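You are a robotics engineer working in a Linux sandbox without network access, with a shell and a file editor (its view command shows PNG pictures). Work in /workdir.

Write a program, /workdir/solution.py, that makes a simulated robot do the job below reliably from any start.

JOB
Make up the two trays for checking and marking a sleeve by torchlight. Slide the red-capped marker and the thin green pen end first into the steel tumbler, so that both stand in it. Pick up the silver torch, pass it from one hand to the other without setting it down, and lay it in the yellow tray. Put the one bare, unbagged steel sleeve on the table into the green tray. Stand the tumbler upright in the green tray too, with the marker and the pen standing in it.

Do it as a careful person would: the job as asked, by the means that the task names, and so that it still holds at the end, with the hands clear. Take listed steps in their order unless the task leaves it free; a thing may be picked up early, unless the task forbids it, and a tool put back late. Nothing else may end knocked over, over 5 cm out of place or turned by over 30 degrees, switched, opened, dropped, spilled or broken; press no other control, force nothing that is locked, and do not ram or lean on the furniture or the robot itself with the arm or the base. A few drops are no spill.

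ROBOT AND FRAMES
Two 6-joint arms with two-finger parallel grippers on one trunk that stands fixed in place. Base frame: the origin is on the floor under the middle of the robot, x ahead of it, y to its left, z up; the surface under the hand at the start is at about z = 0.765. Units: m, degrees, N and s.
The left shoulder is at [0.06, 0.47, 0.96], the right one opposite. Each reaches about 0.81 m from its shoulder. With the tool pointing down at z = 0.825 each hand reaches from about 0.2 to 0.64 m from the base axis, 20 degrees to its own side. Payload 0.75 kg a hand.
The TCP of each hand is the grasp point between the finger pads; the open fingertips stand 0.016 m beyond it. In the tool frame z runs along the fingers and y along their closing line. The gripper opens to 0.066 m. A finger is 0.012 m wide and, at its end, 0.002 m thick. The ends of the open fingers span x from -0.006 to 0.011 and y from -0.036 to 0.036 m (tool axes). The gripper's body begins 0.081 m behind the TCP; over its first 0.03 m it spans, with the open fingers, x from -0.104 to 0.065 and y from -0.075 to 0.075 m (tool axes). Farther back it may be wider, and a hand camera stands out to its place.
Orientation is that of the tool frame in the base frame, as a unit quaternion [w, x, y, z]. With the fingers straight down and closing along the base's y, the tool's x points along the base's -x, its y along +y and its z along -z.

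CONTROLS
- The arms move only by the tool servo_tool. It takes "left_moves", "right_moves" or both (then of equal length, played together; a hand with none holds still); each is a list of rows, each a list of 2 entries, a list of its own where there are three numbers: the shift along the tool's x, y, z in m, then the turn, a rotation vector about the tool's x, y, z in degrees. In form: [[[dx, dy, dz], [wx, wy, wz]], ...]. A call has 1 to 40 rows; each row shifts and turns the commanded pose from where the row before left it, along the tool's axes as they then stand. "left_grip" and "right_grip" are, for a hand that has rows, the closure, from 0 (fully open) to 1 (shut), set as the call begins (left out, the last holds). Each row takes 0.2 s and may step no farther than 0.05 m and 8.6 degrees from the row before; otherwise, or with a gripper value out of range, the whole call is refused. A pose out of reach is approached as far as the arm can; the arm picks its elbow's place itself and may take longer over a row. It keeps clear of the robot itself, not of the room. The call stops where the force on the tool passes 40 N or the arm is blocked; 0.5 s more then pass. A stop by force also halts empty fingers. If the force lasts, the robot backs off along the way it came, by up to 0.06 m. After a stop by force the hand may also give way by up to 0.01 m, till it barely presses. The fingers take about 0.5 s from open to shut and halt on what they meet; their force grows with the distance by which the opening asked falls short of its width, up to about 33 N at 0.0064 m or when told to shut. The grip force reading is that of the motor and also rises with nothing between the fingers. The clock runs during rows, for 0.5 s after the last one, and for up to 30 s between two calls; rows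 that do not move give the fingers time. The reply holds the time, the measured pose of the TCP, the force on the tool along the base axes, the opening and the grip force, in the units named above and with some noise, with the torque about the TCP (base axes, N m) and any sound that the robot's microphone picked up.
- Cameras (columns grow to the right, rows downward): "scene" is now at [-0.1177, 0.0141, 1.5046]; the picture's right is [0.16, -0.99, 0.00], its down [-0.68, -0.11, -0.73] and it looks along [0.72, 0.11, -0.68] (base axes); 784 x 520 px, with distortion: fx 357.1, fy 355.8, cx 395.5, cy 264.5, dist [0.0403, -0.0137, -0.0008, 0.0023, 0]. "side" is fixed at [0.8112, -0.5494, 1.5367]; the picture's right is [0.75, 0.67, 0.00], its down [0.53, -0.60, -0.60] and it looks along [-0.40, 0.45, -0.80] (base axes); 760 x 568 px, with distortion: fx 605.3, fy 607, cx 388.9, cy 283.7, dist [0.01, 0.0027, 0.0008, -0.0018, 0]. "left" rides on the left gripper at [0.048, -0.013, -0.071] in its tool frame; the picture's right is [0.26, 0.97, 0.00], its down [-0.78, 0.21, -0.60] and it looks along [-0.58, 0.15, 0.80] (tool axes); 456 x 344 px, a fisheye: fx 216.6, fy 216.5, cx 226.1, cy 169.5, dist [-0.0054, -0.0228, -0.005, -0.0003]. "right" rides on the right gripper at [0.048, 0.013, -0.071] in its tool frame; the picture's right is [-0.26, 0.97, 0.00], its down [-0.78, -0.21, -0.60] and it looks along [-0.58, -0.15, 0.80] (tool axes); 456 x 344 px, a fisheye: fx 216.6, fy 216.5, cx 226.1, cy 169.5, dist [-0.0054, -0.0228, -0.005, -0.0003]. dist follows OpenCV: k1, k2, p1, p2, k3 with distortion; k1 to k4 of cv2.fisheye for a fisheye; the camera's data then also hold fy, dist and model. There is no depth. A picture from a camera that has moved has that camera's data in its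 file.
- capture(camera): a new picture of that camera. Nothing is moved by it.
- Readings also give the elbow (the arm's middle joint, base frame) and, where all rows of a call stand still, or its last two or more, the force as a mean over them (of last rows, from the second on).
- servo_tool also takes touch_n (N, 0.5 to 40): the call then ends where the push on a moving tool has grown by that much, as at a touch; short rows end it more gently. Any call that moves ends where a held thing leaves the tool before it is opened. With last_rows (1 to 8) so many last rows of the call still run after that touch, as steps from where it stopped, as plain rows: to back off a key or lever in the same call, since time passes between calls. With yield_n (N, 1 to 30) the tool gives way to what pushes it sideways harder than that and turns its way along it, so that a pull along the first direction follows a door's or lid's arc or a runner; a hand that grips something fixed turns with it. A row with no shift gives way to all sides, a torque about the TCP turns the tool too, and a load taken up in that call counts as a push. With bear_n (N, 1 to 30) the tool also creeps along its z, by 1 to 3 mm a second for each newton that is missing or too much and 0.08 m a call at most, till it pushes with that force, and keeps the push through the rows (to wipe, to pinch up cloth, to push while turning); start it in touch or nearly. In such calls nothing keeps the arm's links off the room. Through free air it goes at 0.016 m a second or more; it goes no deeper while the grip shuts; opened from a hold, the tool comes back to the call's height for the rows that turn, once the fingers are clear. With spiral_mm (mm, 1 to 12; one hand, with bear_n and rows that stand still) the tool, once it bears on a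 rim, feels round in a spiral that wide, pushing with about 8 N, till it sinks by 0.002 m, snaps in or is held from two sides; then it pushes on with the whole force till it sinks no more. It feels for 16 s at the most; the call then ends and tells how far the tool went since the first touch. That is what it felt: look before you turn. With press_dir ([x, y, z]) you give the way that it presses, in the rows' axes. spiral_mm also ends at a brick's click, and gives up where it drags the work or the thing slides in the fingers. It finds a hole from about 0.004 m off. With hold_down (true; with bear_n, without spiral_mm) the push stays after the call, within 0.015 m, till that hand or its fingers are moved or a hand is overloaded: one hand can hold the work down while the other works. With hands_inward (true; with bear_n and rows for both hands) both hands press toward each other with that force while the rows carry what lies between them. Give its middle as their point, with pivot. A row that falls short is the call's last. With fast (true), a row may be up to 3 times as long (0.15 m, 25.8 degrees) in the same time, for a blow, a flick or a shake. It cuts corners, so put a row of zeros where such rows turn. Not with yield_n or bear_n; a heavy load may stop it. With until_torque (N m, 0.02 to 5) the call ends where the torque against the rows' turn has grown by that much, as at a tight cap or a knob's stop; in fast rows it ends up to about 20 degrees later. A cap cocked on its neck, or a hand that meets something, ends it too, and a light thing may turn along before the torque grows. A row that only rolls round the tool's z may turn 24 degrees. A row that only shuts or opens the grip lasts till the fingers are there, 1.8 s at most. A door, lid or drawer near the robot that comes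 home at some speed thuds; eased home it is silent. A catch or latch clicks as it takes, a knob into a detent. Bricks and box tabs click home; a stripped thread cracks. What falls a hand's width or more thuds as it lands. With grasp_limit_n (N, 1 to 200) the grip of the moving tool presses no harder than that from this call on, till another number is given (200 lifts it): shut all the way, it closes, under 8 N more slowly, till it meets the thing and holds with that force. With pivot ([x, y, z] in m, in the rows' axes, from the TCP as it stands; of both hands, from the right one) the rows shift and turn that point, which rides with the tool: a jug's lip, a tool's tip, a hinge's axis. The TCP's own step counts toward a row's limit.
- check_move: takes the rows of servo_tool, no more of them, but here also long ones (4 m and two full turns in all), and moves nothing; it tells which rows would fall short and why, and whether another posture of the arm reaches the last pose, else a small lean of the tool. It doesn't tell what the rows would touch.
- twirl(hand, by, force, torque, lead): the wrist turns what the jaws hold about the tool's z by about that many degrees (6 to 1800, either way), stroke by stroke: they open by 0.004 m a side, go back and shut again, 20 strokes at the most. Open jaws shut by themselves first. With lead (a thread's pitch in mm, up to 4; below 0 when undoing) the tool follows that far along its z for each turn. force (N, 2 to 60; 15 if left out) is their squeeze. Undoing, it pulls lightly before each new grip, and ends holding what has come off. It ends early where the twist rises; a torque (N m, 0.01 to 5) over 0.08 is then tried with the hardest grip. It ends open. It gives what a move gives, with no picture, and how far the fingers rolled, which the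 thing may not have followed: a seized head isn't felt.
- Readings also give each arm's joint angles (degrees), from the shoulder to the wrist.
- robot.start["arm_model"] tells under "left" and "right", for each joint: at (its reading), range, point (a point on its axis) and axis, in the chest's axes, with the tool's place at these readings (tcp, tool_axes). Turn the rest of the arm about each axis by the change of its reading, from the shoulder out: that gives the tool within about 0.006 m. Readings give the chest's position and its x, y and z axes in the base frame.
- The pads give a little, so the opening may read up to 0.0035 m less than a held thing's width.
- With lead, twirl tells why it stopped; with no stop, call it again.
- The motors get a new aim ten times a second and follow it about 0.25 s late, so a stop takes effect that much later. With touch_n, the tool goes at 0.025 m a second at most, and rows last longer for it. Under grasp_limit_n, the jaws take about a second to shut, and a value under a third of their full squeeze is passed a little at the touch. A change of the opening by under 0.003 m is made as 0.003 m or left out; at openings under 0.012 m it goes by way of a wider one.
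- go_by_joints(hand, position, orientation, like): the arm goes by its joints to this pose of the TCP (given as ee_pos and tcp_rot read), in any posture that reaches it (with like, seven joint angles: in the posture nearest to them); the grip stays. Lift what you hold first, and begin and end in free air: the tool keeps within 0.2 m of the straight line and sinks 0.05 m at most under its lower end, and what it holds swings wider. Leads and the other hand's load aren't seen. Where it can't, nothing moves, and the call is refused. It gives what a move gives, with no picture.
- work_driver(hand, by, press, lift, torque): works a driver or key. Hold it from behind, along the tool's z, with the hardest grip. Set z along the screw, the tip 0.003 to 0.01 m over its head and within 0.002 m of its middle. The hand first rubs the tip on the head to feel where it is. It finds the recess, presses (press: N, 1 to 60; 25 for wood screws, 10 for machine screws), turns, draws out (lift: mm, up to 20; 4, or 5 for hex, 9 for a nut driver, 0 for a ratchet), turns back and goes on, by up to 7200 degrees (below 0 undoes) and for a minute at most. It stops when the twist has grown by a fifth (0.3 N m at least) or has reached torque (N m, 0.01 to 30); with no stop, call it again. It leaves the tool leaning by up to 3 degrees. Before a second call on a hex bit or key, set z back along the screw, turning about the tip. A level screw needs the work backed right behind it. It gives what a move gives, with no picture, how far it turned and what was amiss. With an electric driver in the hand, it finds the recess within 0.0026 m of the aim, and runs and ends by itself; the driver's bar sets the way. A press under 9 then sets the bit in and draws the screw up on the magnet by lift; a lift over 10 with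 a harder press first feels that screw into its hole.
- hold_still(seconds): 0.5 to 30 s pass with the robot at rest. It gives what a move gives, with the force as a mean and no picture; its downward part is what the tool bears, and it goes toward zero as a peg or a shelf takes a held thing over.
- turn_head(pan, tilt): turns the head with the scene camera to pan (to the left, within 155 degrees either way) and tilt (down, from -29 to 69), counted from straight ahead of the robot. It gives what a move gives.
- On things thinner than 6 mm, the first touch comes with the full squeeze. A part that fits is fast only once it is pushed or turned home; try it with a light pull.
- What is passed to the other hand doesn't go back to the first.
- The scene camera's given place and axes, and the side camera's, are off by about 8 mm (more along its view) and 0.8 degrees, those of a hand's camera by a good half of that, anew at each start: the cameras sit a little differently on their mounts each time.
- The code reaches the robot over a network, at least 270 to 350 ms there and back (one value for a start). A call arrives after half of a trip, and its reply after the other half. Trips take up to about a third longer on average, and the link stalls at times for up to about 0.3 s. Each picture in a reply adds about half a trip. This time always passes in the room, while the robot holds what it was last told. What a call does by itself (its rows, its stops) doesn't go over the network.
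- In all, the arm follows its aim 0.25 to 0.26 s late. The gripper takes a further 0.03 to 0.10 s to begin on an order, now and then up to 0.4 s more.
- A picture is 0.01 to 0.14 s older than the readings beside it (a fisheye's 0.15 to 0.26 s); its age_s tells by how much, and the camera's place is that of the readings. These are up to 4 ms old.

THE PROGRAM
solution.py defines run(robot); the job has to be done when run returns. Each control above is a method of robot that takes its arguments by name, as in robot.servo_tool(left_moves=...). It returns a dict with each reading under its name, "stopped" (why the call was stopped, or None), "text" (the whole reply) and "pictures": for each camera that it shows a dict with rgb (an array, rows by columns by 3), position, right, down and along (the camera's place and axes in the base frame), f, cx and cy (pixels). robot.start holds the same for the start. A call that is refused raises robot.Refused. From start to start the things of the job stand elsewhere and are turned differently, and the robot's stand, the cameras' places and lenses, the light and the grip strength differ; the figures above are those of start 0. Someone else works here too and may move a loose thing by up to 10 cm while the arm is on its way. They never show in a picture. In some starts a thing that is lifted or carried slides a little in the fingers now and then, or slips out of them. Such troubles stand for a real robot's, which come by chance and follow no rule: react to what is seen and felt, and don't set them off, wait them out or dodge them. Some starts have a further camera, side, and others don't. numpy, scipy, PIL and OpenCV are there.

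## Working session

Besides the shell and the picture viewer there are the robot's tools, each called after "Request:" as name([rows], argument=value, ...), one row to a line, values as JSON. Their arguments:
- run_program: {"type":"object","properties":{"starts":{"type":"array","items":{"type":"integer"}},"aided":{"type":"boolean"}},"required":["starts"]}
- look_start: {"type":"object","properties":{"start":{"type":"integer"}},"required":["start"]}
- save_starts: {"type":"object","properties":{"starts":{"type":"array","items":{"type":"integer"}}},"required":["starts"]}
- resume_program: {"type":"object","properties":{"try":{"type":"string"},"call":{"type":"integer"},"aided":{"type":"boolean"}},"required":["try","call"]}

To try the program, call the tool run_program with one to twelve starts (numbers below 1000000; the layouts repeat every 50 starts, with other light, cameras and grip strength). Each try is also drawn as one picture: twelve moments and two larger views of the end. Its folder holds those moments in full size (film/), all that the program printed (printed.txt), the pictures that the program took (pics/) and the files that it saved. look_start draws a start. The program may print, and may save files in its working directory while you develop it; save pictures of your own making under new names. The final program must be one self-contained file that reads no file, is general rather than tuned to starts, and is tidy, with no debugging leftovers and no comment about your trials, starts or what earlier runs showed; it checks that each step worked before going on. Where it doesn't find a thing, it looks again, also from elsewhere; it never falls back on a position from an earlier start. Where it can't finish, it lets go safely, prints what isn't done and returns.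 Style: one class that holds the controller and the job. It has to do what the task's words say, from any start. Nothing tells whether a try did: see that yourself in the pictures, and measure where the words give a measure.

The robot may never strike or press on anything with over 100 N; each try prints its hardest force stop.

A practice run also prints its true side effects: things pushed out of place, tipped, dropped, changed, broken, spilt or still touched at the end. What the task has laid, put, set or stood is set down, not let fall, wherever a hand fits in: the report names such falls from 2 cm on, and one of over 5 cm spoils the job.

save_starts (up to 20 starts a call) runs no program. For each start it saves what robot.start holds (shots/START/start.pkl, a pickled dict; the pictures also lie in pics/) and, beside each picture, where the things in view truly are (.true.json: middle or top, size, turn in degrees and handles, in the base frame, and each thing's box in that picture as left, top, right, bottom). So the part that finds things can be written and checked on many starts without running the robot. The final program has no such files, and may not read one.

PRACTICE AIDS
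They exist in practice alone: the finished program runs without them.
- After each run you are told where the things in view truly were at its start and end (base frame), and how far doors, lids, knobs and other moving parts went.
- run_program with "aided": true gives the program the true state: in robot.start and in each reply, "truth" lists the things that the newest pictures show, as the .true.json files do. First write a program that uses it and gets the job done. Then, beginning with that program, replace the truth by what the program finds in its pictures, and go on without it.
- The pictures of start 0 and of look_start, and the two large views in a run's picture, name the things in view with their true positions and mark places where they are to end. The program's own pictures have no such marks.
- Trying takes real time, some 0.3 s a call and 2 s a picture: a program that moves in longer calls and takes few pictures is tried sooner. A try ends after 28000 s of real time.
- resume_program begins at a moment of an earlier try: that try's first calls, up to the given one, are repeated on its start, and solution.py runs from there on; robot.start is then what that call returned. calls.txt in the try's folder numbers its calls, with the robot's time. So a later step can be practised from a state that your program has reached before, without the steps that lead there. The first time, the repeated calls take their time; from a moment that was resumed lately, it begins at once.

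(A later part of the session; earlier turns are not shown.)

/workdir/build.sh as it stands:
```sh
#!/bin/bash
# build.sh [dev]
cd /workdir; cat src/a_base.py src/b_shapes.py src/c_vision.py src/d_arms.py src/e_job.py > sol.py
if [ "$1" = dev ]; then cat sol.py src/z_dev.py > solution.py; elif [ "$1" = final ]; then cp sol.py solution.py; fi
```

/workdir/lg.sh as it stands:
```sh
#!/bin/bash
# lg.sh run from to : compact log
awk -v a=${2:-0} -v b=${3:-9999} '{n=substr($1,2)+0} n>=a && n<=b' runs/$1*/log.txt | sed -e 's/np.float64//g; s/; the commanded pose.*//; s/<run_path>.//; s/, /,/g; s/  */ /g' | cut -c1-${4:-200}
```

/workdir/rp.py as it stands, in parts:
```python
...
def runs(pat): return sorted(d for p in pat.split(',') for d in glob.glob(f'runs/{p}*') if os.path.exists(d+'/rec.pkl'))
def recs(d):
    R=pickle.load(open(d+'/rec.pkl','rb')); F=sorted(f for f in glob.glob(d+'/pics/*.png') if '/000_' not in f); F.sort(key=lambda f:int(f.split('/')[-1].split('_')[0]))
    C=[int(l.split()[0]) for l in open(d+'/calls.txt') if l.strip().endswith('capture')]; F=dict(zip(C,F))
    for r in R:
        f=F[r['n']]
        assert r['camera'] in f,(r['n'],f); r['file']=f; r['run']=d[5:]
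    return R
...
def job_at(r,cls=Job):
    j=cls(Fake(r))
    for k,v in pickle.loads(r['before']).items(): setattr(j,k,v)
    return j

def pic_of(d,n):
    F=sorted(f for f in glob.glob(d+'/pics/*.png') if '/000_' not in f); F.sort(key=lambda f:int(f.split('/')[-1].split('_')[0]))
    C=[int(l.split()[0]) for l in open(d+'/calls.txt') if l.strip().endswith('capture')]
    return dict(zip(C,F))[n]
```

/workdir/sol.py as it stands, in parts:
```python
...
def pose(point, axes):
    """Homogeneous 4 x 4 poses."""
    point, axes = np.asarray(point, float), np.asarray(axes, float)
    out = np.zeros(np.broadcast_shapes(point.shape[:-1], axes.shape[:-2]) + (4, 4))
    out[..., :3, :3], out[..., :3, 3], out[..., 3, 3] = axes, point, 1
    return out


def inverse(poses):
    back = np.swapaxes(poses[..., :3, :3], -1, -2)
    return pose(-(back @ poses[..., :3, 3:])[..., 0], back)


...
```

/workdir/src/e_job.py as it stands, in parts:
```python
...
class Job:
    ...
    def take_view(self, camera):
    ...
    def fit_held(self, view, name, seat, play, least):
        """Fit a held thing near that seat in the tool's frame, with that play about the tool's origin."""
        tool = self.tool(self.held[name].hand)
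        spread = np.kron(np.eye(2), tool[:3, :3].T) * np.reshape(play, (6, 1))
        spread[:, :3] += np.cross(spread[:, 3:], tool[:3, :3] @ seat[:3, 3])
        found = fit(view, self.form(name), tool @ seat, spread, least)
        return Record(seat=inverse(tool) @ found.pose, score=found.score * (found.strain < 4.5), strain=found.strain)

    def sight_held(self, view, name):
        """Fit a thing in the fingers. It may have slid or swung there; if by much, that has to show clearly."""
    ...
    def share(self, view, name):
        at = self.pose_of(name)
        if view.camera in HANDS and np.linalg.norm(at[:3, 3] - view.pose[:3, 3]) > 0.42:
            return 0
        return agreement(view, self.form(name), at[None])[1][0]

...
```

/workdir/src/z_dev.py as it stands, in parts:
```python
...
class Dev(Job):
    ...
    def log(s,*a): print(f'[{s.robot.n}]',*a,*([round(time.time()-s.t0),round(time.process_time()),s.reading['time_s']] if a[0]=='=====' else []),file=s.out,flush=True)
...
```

```bash
cd /workdir; for s in 78 80 82 83 88; do n=$(grep "RECOVER.*on the tumbler" runs/023_start$s/log.txt | head -1 | sed 's/^\[\([0-9]*\)\].*/\1/'); echo "== $s $n"; ./lg.sh 023_start$s $((n-8)) $((n+8)) 150 | grep -v "tray ok\|torch\|sleeve\|slide\|tray MISS"; done
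```

```text
== 78 124
[116] travel right [0.526,-0.114,0.965] err [-2.4,0.7,-8.7] [-0.2,1.0,0.1] q [38.0,23.0,88.0,-2.0,28.0,-6.0] F [-13.7,-12.6,0.1] w 0.066 0.0
[117] LOOK right ('tumbler',) d [3.0,-2.4,0.8] e [0.2,0.2,-0.1]
[117] marker ok [] 7.93 est-true [4.8,6.6,-3.7] tilt 100
[117] tumbler ok [(0.56,1.0,0.8)] est-true [0.3,-1.7,-0.5] tilt 0
[117] pen ok [] 3.46 est-true [-5.9,-8.3,0.5] tilt 104
[117] plan_pick right tumbler middle of the table (8.28,'gap',0.026,'z',[0.54,0.4,-0.74],'x',[-0.49,-0.56,-0.67])
[118] travel right [0.532,-0.082,0.942] err [-0.1,0.4,-0.2] [0.2,0.1,0.0] q [41.0,28.0,82.0,-6.0,27.0,-1.0] F [-14.5,-14.0,0.4] w 0.066 0.0
[119] LOOK right ('tumbler',) d [3.4,-2.5,0.3] e [0.0,0.2,-0.1]
[119] marker ok [] 8.39 est-true [3.9,6.8,-3.7] tilt 100
[119] tumbler ok [(0.52,1.0,0.8)] est-true [-0.6,-1.6,-0.5] tilt 0
[119] pen ok [] 3.65 est-true [-6.7,-8.1,0.5] tilt 104
[119] plan_pick right tumbler middle of the table (8.29,'gap',0.026,'z',[0.54,0.4,-0.74],'x',[-0.49,-0.56,-0.67])
[120] grip right 0.026 -> 0.026 0.0 F [-11.0,-11.2,-0.7]
[121] travel right [0.569,-0.084,0.905] err [-1.9,0.5,-1.2] [0.1,0.2,0.3] q [38.0,36.0,77.0,-1.0,25.0,-8.0] F [-17.4,-11.7,1.1] w 0.026 0.2
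[123] pressed right [0.606,-0.055,0.854] err [1.3,-1.1,2.0] [0.1,-0.2,-0.1] q [38.0,50.0,60.0,-2.0,27.0,-7.0] F [-20.2,-16.4,2.5] w 0.026 0.1
[124] grip right 0 -> 0.0122 33.1 F [-4.9,-2.8,6.3]
[124] RECOVER the right hand closed to 0.012 m on the tumbler
[125] grip right 0.032 -> 0.0322 0.0 F [0.0,0.0,-1.0]
[127] travel right [0.28,-0.47,1.06] err [-3.4,0.7,5.0] [0.6,-1.8,-0.1] q [0.0,-28.0,116.0,-1.0,90.0,1.0] F [12.2,2.0,5.7] w 0.0322 0.1
[128] grip right 0.066 -> 0.066 0.1 F [-2.1,0.4,-2.5]
[129] LOOK scene ('tumbler','green tray') d [-3.8,2.8,-0.4] e [-0.8,-0.7,0.3]
[129] marker ok [] 9.25 est-true [5.6,4.6,-2.9] tilt 93
[129] tumbler ok [(0.62,1.0,1.3)] est-true [2.6,-0.7,-0.5] tilt 0
[129] pen ok [] 2.52 est-true [-7.8,-9.4,2.0] tilt 92
[129] plan_pick left tumbler green tray None
[129] plan_pick right tumbler green tray None
[129] plan_pick left tumbler middle of the table None
[129] plan_pick right tumbler middle of the table (8.17,'gap',0.026,'z',[0.52,0.08,-0.85],'x',[0.85,-0.08,0.52])
[129] plan_pick right tumbler middle of the table (8.17,'gap',0.026,'z',[0.52,0.08,-0.85],'x',[0.85,-0.08,0.52])
[130] travel right [0.542,-0.127,0.976] err [-1.2,-2.1,-12.0] [-0.4,1.3,-0.0] q [41.0,31.0,69.0,-21.0,55.0,-127.0] F [-16.4,-15.6,-3.2] w 0.066 0.0
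[131] LOOK right ('tumbler',) d [2.8,-2.2,-1.4] e [-0.2,0.5,0.3]
[131] marker ok [] 9.44 est-true [0.5,3.2,-5.1] tilt 93
[131] tumbler ok [(0.61,1.0,1.1)] est-true [3.0,-1.6,-0.5] tilt 0
[131] pen ok [] 4.45 est-true [-1.2,1.1,0.4] tilt 92
[131] plan_pick right tumbler middle of the table (7.74,'gap',0.026,'z',[0.66,-0.12,-0.74],'x',[0.69,-0.28,0.67])
[132] travel right [0.57,-0.108,0.938] err [-0.4,1.0,-1.2] [0.3,0.4,0.2] q [46.0,42.0,60.0,-41.0,58.0,-99.0] F [-14.2,-16.2,-0.7] w 0.066 0.0
== 80 138
[130] travel left [0.464,0.073,0.979] err [-1.9,0.7,-8.7] [0.2,1.3,-0.4] q [-44.0,22.0,83.0,-5.0,44.0,19.0] F [-12.4,12.2,-0.5] w 0.0658 0.0
[131] LOOK left ('tumbler',) d [4.8,4.8,-2.0] e [0.9,0.6,0.0]
[131] marker ok [] 7.33 est-true [-1.0,3.9,-3.0] tilt 75
[131] tumbler ok [(0.48,1.0,0.5)] est-true [2.9,0.8,-0.5] tilt 0
[131] pen ok [] 5.63 est-true [-2.9,13.1,1.5] tilt 100
[131] plan_pick left tumbler green tray (6.23,'gap',0.026,'z',[0.35,-0.4,-0.85],'x',[-0.39,0.76,-0.52])
[132] travel left [0.493,0.04,0.947] err [-0.3,0.6,-0.8] [0.1,0.0,0.0] q [-45.0,32.0,71.0,-4.0,44.0,18.0] F [-13.9,15.4,-2.2] w 0.0658 0.1
[133] LOOK left ('tumbler',) d [6.0,5.2,-4.2] e [1.4,0.4,0.3]
[133] marker ok [] 7.43 est-true [-1.4,6.3,-3.0] tilt 75
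[133] tumbler ok [(0.54,0.96,0.6)] est-true [2.5,3.1,-0.5] tilt 0
[133] pen ok [] 5.72 est-true [-3.3,15.6,1.5] tilt 100
[133] plan_pick left tumbler green tray (6.12,'gap',0.026,'z',[0.34,-0.4,-0.85],'x',[-0.39,0.76,-0.52])
[134] grip left 0.026 -> 0.0258 0.1 F [-7.1,8.3,0.4]
[135] travel left [0.491,0.045,0.911] err [1.8,-0.4,1.9] [-0.1,-0.3,-0.0] q [-44.0,33.0,76.0,-6.0,38.0,20.0] F [-7.9,7.5,3.2] w 0.0258 0.1
[137] pressed left [0.515,0.017,0.852] err [1.0,0.5,0.4] [0.1,-0.1,0.1] q [-45.0,45.0,66.0,-5.0,36.0,20.0] F [-13.0,13.9,4.1] w 0.0258 0.3
[138] grip left 0 -> 0.0122 33.0 F [-4.8,5.5,3.3]
[138] RECOVER the left hand closed to 0.012 m on the tumbler
[139] grip left 0.032 -> 0.0323 0.0 F [-7.0,6.1,2.0]
[141] travel left [0.28,0.47,1.06] err [-1.6,1.5,7.2] [-0.7,-1.5,0.2] q [1.0,-29.0,116.0,-1.0,90.0,1.0] F [11.3,-1.0,3.8] w 0.0323 0.1
[142] grip left 0.066 -> 0.066 0.1 F [-3.3,-0.7,-2.3]
[143] LOOK scene ('tumbler','green tray') d [-15.7,6.6,2.9] e [-0.6,-0.7,-0.7]
[143] marker ok [] 6.44 est-true [1.0,1.9,-4.6] tilt 75
[143] tumbler ok [(0.61,1.0,1.9)] est-true [4.8,2.3,-0.5] tilt 0
[143] pen ok [] 2.05 est-true [1.0,6.7,-0.5] tilt 100
[143] plan_pick left tumbler green tray (8.27,'gap',0.026,'z',[0.67,-0.08,-0.74],'x',[-0.7,0.25,-0.67])
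[143] plan_pick right tumbler green tray None
[143] plan_pick left tumbler green tray (8.27,'gap',0.026,'z',[0.67,-0.08,-0.74],'x',[-0.7,0.25,-0.67])
[144] travel left [0.437,0.011,0.965] err [-2.0,-0.7,-8.9] [0.0,1.6,-0.1] q [-61.0,32.0,72.0,39.0,54.0,-62.0] F [-9.0,16.8,-0.1] w 0.066 0.0
[145] LOOK left ('tumbler',) d [9.3,5.8,-2.4] e [1.6,-0.4,1.1]
[145] marker ok [] 8.15 est-true [1.5,-3.3,-5.1] tilt 75
[145] tumbler ok [(0.6,1.0,1.4)] est-true [1.8,0.8,-0.5] tilt 0
[145] pen ok [] 6.05 est-true [-3.1,-4.6,0.5] tilt 100
[145] plan_pick left tumbler green tray (7.56,'gap',0.026,'z',[0.67,-0.08,-0.74],'x',[-0.71,0.24,-0.67])
[146] travel left [0.451,0.042,0.902] err [-0.9,-0.7,-2.2] [0.4,0.3,0.0] q [-59.0,32.0,83.0,46.0,44.0,-70.0] F [8.7,-16.3,-2.0] w 0.066 0.1
== 82 129
[121] travel right [0.585,-0.103,0.902] err [1.7,1.5,0.7] [-0.1,0.2,0.0] q [44.0,43.0,65.0,-39.0,44.0,63.0] F [-11.3,-12.0,0.5] w 0.0655 0.1
[122] LOOK right ('tumbler',) d [4.4,-5.1,0.5] e [5.4,1.3,-1.7]
[122] marker ok [] 8.61 est-true [11.4,2.5,-3.5] tilt 90
[122] tumbler ok [(0.55,1.0,0.5)] est-true [7.7,-2.2,-0.5] tilt 0
[122] pen ok [] 2.78 est-true [5.4,0.4,0.0] tilt 117
[122] plan_pick right tumbler middle of the table (9.4,'gap',0.026,'z',[0.52,0.43,-0.74],'x',[-0.47,-0.58,-0.67])
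[123] travel right [0.568,-0.103,0.942] err [-1.3,0.8,-4.9] [-0.3,0.1,-0.1] q [37.0,33.0,76.0,0.0,32.0,-16.0] F [19.3,14.8,-1.6] w 0.0655 0.0
[124] LOOK right ('tumbler',) d [8.6,-7.4,9.4] e [5.5,0.1,-3.4]
[124] marker ok [] 8.96 est-true [11.0,2.1,-3.5] tilt 90
[124] tumbler ok [(0.57,1.0,0.6)] est-true [7.4,-2.7,-0.5] tilt 0
[124] pen MISS [] 1.4 est-true [5.0,0.0,0.0] tilt 117
[124] plan_pick right tumbler middle of the table (8.92,'gap',0.026,'z',[0.52,0.42,-0.74],'x',[-0.47,-0.58,-0.67])
[125] grip right 0.026 -> 0.0255 0.1 F [19.2,14.8,-1.2]
[126] travel right [0.605,-0.106,0.905] err [-0.9,0.1,3.8] [-0.3,0.1,-0.1] q [34.0,41.0,67.0,3.0,33.0,-21.0] F [-18.8,-13.2,0.2] w 0.0255 0.2
[128] pressed right [0.641,-0.076,0.854] err [0.2,-1.4,-1.0] [0.2,-0.2,-0.1] q [35.0,56.0,50.0,3.0,35.0,-20.0] F [-25.1,-18.9,2.7] w 0.0255 0.5
[129] grip right 0 -> 0.0171 20.6 F [-17.4,-12.2,4.6]
[129] RECOVER the right hand closed to 0.017 m on the tumbler
[130] grip right 0.037 -> 0.0371 0.1 F [-7.5,-6.3,4.7]
[132] travel right [0.28,-0.47,1.06] err [-3.0,-1.0,7.4] [0.2,-1.5,-0.2] q [2.0,-27.0,114.0,-4.0,94.0,-0.0] F [12.9,1.7,5.8] w 0.0371 0.0
[133] grip right 0.066 -> 0.0661 0.1 F [11.1,-0.3,4.9]
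[134] LOOK scene ('tumbler','green tray') d [-15.0,3.5,5.9] e [-0.6,-0.7,0.1]
[134] marker ok [] 8.65 est-true [15.5,3.3,1.0] tilt 67
[134] tumbler ok [(0.67,1.0,2.8)] est-true [10.4,-3.9,-0.5] tilt 0
[134] pen MISS [] 0.1 est-true [10.1,-4.1,0.0] tilt 107
[134] plan_pick left tumbler green tray None
[134] plan_pick right tumbler green tray None
[134] plan_pick left tumbler middle of the table None
[134] plan_pick right tumbler middle of the table (8.1,'gap',0.026,'z',[0.62,0.25,-0.74],'x',[-0.73,-0.13,-0.67])
[134] plan_pick right tumbler middle of the table (8.1,'gap',0.026,'z',[0.62,0.25,-0.74],'x',[-0.73,-0.13,-0.67])
[135] travel right [0.581,-0.164,0.965] err [-0.5,1.5,-9.5] [-0.2,1.4,-0.0] q [34.0,28.0,79.0,-17.0,35.0,28.0] F [-15.0,-10.8,-0.5] w 0.0661 0.0
[136] LOOK right ('tumbler',) d [5.6,-5.7,6.0] e [5.3,-0.1,-2.6]
[136] marker ok [] 9.52 est-true [10.7,2.1,-0.5] tilt 67
[136] tumbler ok [(0.7,1.0,1.0)] est-true [8.0,-3.6,-0.5] tilt 0
[136] pen ok [] 2.1 est-true [5.7,-14.2,1.1] tilt 107
[136] plan_pick right tumbler middle of the table (7.16,'gap',0.026,'z',[0.62,0.25,-0.74],'x',[-0.74,-0.13,-0.67])
[137] travel right [0.592,-0.142,0.942] err [-0.1,-1.3,-0.5] [0.0,0.3,-0.0] q [36.0,33.0,76.0,-19.0,34.0,31.0] F [-16.6,-12.0,0.4] w 0.0661 0.1
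== 83 146
[138] travel left [0.566,0.224,0.979] err [1.5,-0.3,-10.1] [-0.2,1.0,0.2] q [-31.0,24.0,80.0,17.0,49.0,-20.0] F [-7.5,6.1,0.5] w 0.0656 0.0
[139] LOOK left ('tumbler',) d [5.7,1.3,1.1] e [-1.2,-0.7,1.6]
[139] marker ok [] 7.79 est-true [6.5,2.3,-3.7] tilt 102
[139] tumbler ok [(0.69,1.0,0.6)] est-true [4.1,2.9,-0.5] tilt 0
[139] pen ok [] 3.34 est-true [-1.1,7.8,-2.1] tilt 109
[139] plan_pick left tumbler green tray (5.97,'gap',0.026,'z',[0.53,-0.05,-0.85],'x',[-0.81,0.28,-0.52])
[140] travel left [0.612,0.221,0.947] err [-2.4,0.8,-3.1] [-0.1,0.5,0.4] q [-29.0,32.0,71.0,15.0,49.0,-17.0] F [-18.1,9.9,-3.0] w 0.0656 0.0
[141] LOOK left ('tumbler',) d [5.7,1.6,0.9] e [-1.2,-0.7,1.6]
[141] marker ok [] 7.94 est-true [5.7,2.0,-3.7] tilt 102
[141] tumbler ok [(0.66,1.0,0.4)] est-true [3.3,2.6,-0.5] tilt 0
[141] pen ok [] 3.2 est-true [-2.3,4.3,-0.4] tilt 109
[141] plan_pick left tumbler green tray (6.01,'gap',0.026,'z',[0.53,-0.05,-0.85],'x',[-0.81,0.28,-0.52])
[142] grip left 0.026 -> 0.0256 0.0 F [-8.5,3.1,2.0]
[143] travel left [0.608,0.221,0.911] err [4.2,-0.5,7.3] [-0.4,-0.7,0.1] q [-29.0,34.0,73.0,17.0,44.0,-19.0] F [1.6,-0.7,5.6] w 0.0256 0.0
[145] pressed left [0.645,0.217,0.852] err [1.9,-0.9,0.8] [-0.5,-0.0,0.1] q [-27.0,46.0,65.0,16.0,41.0,-18.0] F [-20.8,10.2,1.6] w 0.0259 0.4
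[146] grip left 0 -> 0.013 25.4 F [-10.3,6.1,3.2]
[146] RECOVER the left hand closed to 0.013 m on the tumbler
[147] grip left 0.033 -> 0.033 0.0 F [-3.9,1.0,0.3]
[149] travel left [0.28,0.47,1.06] err [-4.4,-0.4,4.1] [-0.2,-2.2,0.0] q [-0.0,-29.0,117.0,0.0,91.0,2.0] F [10.1,-1.0,5.3] w 0.033 0.1
[150] grip left 0.066 -> 0.066 0.0 F [-1.8,-0.3,-2.7]
[151] LOOK scene ('tumbler','green tray') d [-15.5,-1.3,9.8] e [-0.0,-0.9,0.4]
[151] marker ok [] 6.96 est-true [2.4,2.5,-3.7] tilt 103
[151] tumbler ok [(0.6,1.0,2.3)] est-true [3.9,4.1,-0.5] tilt 0
[151] pen MISS [] 0.62 est-true [4.4,1.9,-1.6] tilt 110
[151] plan_pick left tumbler green tray (8.14,'gap',0.026,'z',[0.52,0.09,-0.85],'x',[-0.85,0.06,-0.52])
[151] plan_pick right tumbler green tray None
[151] plan_pick left tumbler green tray (8.14,'gap',0.026,'z',[0.52,0.09,-0.85],'x',[-0.85,0.06,-0.52])
[152] travel left [0.576,0.197,0.979] err [-1.0,0.5,-11.7] [-0.1,1.7,-0.1] q [-35.0,32.0,67.0,24.0,62.0,-39.0] F [-16.6,12.1,-2.6] w 0.066 0.1
[153] LOOK left ('tumbler',) d [4.9,1.4,0.5] e [-1.2,-0.8,1.2]
[153] marker ok [] 7.93 est-true [2.5,1.0,-3.7] tilt 103
[153] tumbler ok [(0.67,1.0,0.8)] est-true [4.1,2.7,-0.5] tilt 0
[153] pen MISS [] 1.51 est-true [4.6,0.4,-1.6] tilt 110
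[153] plan_pick left tumbler green tray (7.26,'gap',0.026,'z',[0.52,0.09,-0.85],'x',[-0.85,0.06,-0.52])
[154] travel left [0.621,0.203,0.947] err [1.9,-0.0,-0.0] [-0.2,0.1,0.1] q [-32.0,41.0,55.0,23.0,62.0,-36.0] F [-21.4,12.4,-1.9] w 0.066 0.1
== 88 142
[134] travel left [0.592,0.196,0.965] err [0.4,1.4,-13.2] [-0.0,1.6,0.4] q [-26.0,27.0,82.0,-12.0,33.0,16.0] F [-16.9,9.2,-1.1] w 0.0655 0.1
[135] LOOK left ('tumbler',) d [9.4,9.4,7.9] e [-5.7,0.8,5.6]
[135] marker ok [] 8.7 est-true [8.5,9.7,-1.5] tilt 98
[135] tumbler ok [(0.57,1.0,1.0)] est-true [4.7,2.3,-0.5] tilt 0
[135] pen ok [] 4.1 est-true [-2.3,4.6,-0.4] tilt 106
[135] plan_pick left tumbler green tray (7.93,'gap',0.026,'z',[0.62,-0.25,-0.74],'x',[-0.73,0.13,-0.67])
[136] travel left [0.582,0.157,0.942] err [0.5,0.2,0.9] [-0.0,-0.1,-0.1] q [-35.0,29.0,81.0,20.0,30.0,-29.0] F [-13.1,10.4,0.2] w 0.0655 0.0
[137] LOOK left ('tumbler',) d [6.5,8.7,3.0] e [-6.0,1.5,4.6]
[137] marker ok [] 8.33 est-true [8.5,9.4,-1.5] tilt 98
[137] tumbler ok [(0.55,0.99,0.4)] est-true [4.6,2.1,-0.5] tilt 0
[137] pen ok [] 5.06 est-true [-2.3,4.3,-0.4] tilt 106
[137] plan_pick left tumbler green tray (7.67,'gap',0.026,'z',[0.62,-0.25,-0.74],'x',[-0.73,0.13,-0.67])
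[138] grip left 0.026 -> 0.0255 0.1 F [-13.7,10.5,0.5]
[139] travel left [0.619,0.158,0.905] err [-0.8,1.2,-1.3] [-0.2,-0.0,0.0] q [-33.0,37.0,75.0,17.0,28.0,-25.0] F [-18.2,11.5,1.3] w 0.0255 0.0
[141] pressed left [0.663,0.14,0.854] err [0.8,-1.4,-0.2] [-0.1,0.0,0.3] q [-32.0,52.0,57.0,16.0,31.0,-23.0] F [-24.8,15.2,1.0] w 0.0255 0.1
[142] grip left 0 -> 0.011 33.4 F [-6.9,2.8,4.6]
[142] RECOVER the left hand closed to 0.011 m on the tumbler
[143] grip left 0.031 -> 0.031 0.1 F [-8.1,5.1,3.7]
[145] travel left [0.28,0.47,1.06] err [-1.9,0.9,7.2] [-0.4,-1.9,0.1] q [-1.0,-27.0,114.0,5.0,93.0,2.0] F [12.3,1.8,6.3] w 0.031 0.1
[146] grip left 0.066 -> 0.0661 0.0 F [9.4,0.7,4.4]
[147] LOOK scene ('tumbler','green tray') d [-12.4,5.8,-1.7] e [-1.0,-0.9,0.3]
[147] marker ok [] 9.26 est-true [10.6,7.4,-2.0] tilt 74
[147] tumbler ok [(0.6,1.0,2.1)] est-true [7.6,0.6,-0.5] tilt 0
[147] pen ok [] 4.0 est-true [7.1,4.4,-0.3] tilt 94
[147] plan_pick left tumbler green tray (5.5,'gap',0.026,'z',[0.52,-0.42,-0.74],'x',[-0.47,0.58,-0.67])
[147] plan_pick right tumbler green tray None
[147] plan_pick left tumbler green tray (5.5,'gap',0.026,'z',[0.52,-0.42,-0.74],'x',[-0.47,0.58,-0.67])
[148] travel left [0.549,0.153,0.965] err [-0.8,1.0,-14.5] [0.5,1.8,-0.1] q [-33.0,24.0,87.0,-8.0,31.0,27.0] F [-16.0,9.8,-0.4] w 0.0661 0.1
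[149] LOOK left ('tumbler',) d [9.5,9.1,9.4] e [-5.6,0.8,5.4]
[149] marker ok [] 9.71 est-true [5.5,10.3,-0.1] tilt 74
[149] tumbler ok [(0.56,1.0,1.8)] est-true [6.6,3.3,-0.5] tilt 0
[149] pen ok [] 6.48 est-true [12.9,-2.4,-3.3] tilt 94
[149] plan_pick left tumbler green tray (4.57,'gap',0.026,'z',[0.52,-0.43,-0.74],'x',[-0.46,0.59,-0.67])
[150] travel left [0.592,0.16,0.942] err [-1.2,1.6,-0.7] [-0.0,-0.2,0.0] q [-29.0,31.0,80.0,-12.0,32.0,35.0] F [-18.9,9.4,-1.8] w 0.0661 0.0
```

```bash
cd /workdir; cp -r src src_old5; cat > gh.py <<'E'
from rp import *
import re,sys
for d in runs(sys.argv[1]):
    R=recs(d); out=[]
    for l in open(d+'/log.txt'):
        m=re.match(r'\[(\d+)\] GONE',l)
        if not m: continue
        n=int(m[1]); r=[r for r in R if r['n']<n][-1]
        j=job_at(r)
        if not j.held: continue
        name,hold=next(iter(j.held.items())); hand=hold.hand
        if r['camera']!=hand: continue
        prev=inverse(r['tool'][hand])@r['at'][name]; hold.pose=prev
        r2=dict(r,file=pic_of(d,n)); j.robot.r=r2
        v=j.take_view(hand); v.free=v.clear.copy()
        least=max(0.9*j.share(v,name),0.25)
        f=[j.fit_held(v,name,hold.seat,p,least) for p in hold.grasps.play]
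        ok=j.sight_held(v,name)
        out.append(f"{name[:3]} {'ok' if ok else 'MISS'} {f[0].score:.2f}/{f[1].score:.2f} {np.linalg.norm((hold.pose-prev)[:3,3])*1000:.0f}mm {np.degrees(np.arccos(min(1,hold.pose[:3,2]@prev[:3,2]))):.0f}°")
    print(d[5:],' | '.join(out),flush=True)
E
./build.sh; python3 gh.py 020,023
```

```text
020_start64 mar ok 0.79/0.71 2mm 2° | pen ok 0.61/0.57 3mm 1° | tor ok 0.61/0.60 4mm 4° | sle ok 0.65/0.66 7mm 2° | tum ok 0.77/0.78 0mm 1°
020_start65 mar ok 0.72/0.73 2mm 1° | pen ok 0.65/0.60 3mm 3° | tor ok 0.53/0.64 0mm 0° | sle ok 0.52/0.58 9mm 6° | tum ok 0.57/0.56 0mm 0°
020_start66 mar ok 0.67/0.66 0mm 0° | pen ok 0.70/0.70 4mm 2° | pen ok 0.63/0.54 2mm 0° | pen ok 0.53/0.49 0mm 0° | tor ok 0.62/0.62 0mm 0° | sle ok 0.77/0.79 1mm 1° | tum ok 0.62/0.58 0mm 0°
020_start67 mar ok 0.78/0.80 0mm 0° | pen ok 0.63/0.54 1mm 2° | sle ok 0.75/0.74 0mm 0° | tum ok 0.57/0.57 2mm 1°
020_start68 mar ok 0.79/0.80 1mm 4° | pen ok 0.64/0.63 3mm 1° | tor ok 0.61/0.62 3mm 2° | sle ok 0.75/0.74 2mm 2° | tum ok 0.51/0.66 9mm 1°
020_start69 mar ok 0.76/0.77 2mm 1° | pen ok 0.58/0.57 2mm 2° | tor ok 0.70/0.70 3mm 3° | tor ok 0.64/0.65 2mm 2° | sle ok 0.76/0.75 3mm 1° | tum ok 0.60/0.48 0mm 0°
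020_start70 mar ok 0.50/0.51 1mm 1° | pen ok 0.62/0.69 0mm 1° | pen ok 0.69/0.69 1mm 2° | pen ok 0.73/0.73 0mm 0° | tor ok 0.56/0.56 1mm 0° | sle ok 0.74/0.72 1mm 1° | tum ok 0.46/0.43 3mm 1°
020_start72 mar ok 0.52/0.71 1mm 6° | pen ok 0.78/0.78 1mm 1° | pen ok 0.67/0.70 1mm 1° | pen ok 0.67/0.68 1mm 1° | tor ok 0.62/0.58 3mm 3° | sle ok 0.76/0.74 0mm 0° | tum ok 0.56/0.63 2mm 1°
020_start73 mar ok 0.75/0.75 2mm 3° | pen ok 0.75/0.74 0mm 0° | pen ok 0.47/0.31 1mm 4° | tor ok 0.58/0.58 1mm 0° | sle ok 0.74/0.72 0mm 0° | tum ok 0.58/0.61 0mm 0°
020_start74 mar ok 0.68/0.68 0mm 0° | pen ok 0.71/0.69 0mm 0° | pen ok 0.68/0.68 1mm 3° | pen ok 0.83/0.83 0mm 0° | tor ok 0.54/0.55 0mm 0° | sle ok 0.56/0.56 2mm 2° | tum ok 0.76/0.74 1mm 0° | mar ok 0.69/0.72 2mm 1°
020_start75 mar ok 0.77/0.71 4mm 2° | pen ok 0.62/0.64 1mm 2° | pen ok 0.59/0.61 0mm 0° | tor ok 0.46/0.47 5mm 3° | sle ok 0.78/0.75 0mm 1° | tum ok 0.48/0.55 10mm 4°
020_start76 mar ok 0.74/0.73 0mm 0° | pen ok 0.57/0.55 2mm 2° | tor ok 0.66/0.65 1mm 1° | sle ok 0.79/0.75 1mm 0° | tum ok 0.63/0.62 1mm 1°
023_start77 mar ok 0.50/0.50 1mm 1° | pen ok 0.59/0.63 0mm 0° | tor ok 0.65/0.64 1mm 0° | sle ok 0.73/0.72 0mm 0° | tum ok 0.71/0.75 5mm 2°
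023_start78 mar ok 0.71/0.75 1mm 4° | pen ok 0.79/0.77 1mm 1° | tor ok 0.63/0.62 0mm 2° | sle ok 0.62/0.66 1mm 1° | tum ok 0.51/0.52 0mm 0°
023_start79 mar ok 0.69/0.72 3mm 1° | pen ok 0.77/0.80 3mm 1° | tor ok 0.45/0.47 3mm 1° | sle ok 0.60/0.58 1mm 2° | tum ok 0.69/0.67 0mm 0°
023_start80 mar ok 0.66/0.67 2mm 4° | pen ok 0.53/0.52 3mm 3° | tor ok 0.56/0.58 1mm 3° | sle ok 0.65/0.70 3mm 1° | tum ok 0.44/0.46 1mm 1°
023_start81 mar ok 0.64/0.62 3mm 1° | pen ok 0.69/0.72 0mm 0° | tor ok 0.75/0.74 2mm 2° | sle ok 0.80/0.88 4mm 5° | tum ok 0.63/0.59 2mm 0°
023_start82 mar ok 0.77/0.71 1mm 3° | pen ok 0.72/0.72 3mm 3° | tor ok 0.69/0.67 2mm 1° | sle ok 0.75/0.83 10mm 7° | tum ok 0.40/0.38 2mm 1°
023_start83 mar ok 0.74/0.68 3mm 1° | pen ok 0.73/0.71 1mm 1° | tor ok 0.65/0.64 3mm 1° | sle ok 0.71/0.66 0mm 0° | tum ok 0.62/0.50 0mm 0°
023_start85 mar ok 0.61/0.60 0mm 1° | pen ok 0.58/0.60 3mm 3° | tor ok 0.62/0.62 1mm 2° | sle ok 0.74/0.77 0mm 0° | tum ok 0.58/0.61 2mm 1°
023_start86 mar ok 0.73/0.71 3mm 2° | pen ok 0.69/0.64 3mm 1° | tor ok 0.63/0.64 0mm 1° | sle ok 0.67/0.65 5mm 2° | tum ok 0.51/0.46 2mm 1°
023_start87 mar ok 0.66/0.69 1mm 3° | pen ok 0.65/0.65 2mm 2° | tor ok 0.49/0.49 1mm 0° | sle ok 0.77/0.74 0mm 1° | tum ok 0.43/0.44 2mm 0°
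023_start88 mar ok 0.83/0.84 0mm 0° | pen ok 0.60/0.63 1mm 1° | tor ok 0.65/0.66 2mm 1° | sle ok 0.80/0.77 0mm 0° | tum ok 0.51/0.45 4mm 2°
023_start89 mar ok 0.70/0.69 0mm 0° | pen ok 0.69/0.72 1mm 0° | tor ok 0.67/0.65 1mm 1° | sle ok 0.82/0.82 2mm 3° | tum ok 0.68/0.65 0mm 0°
```

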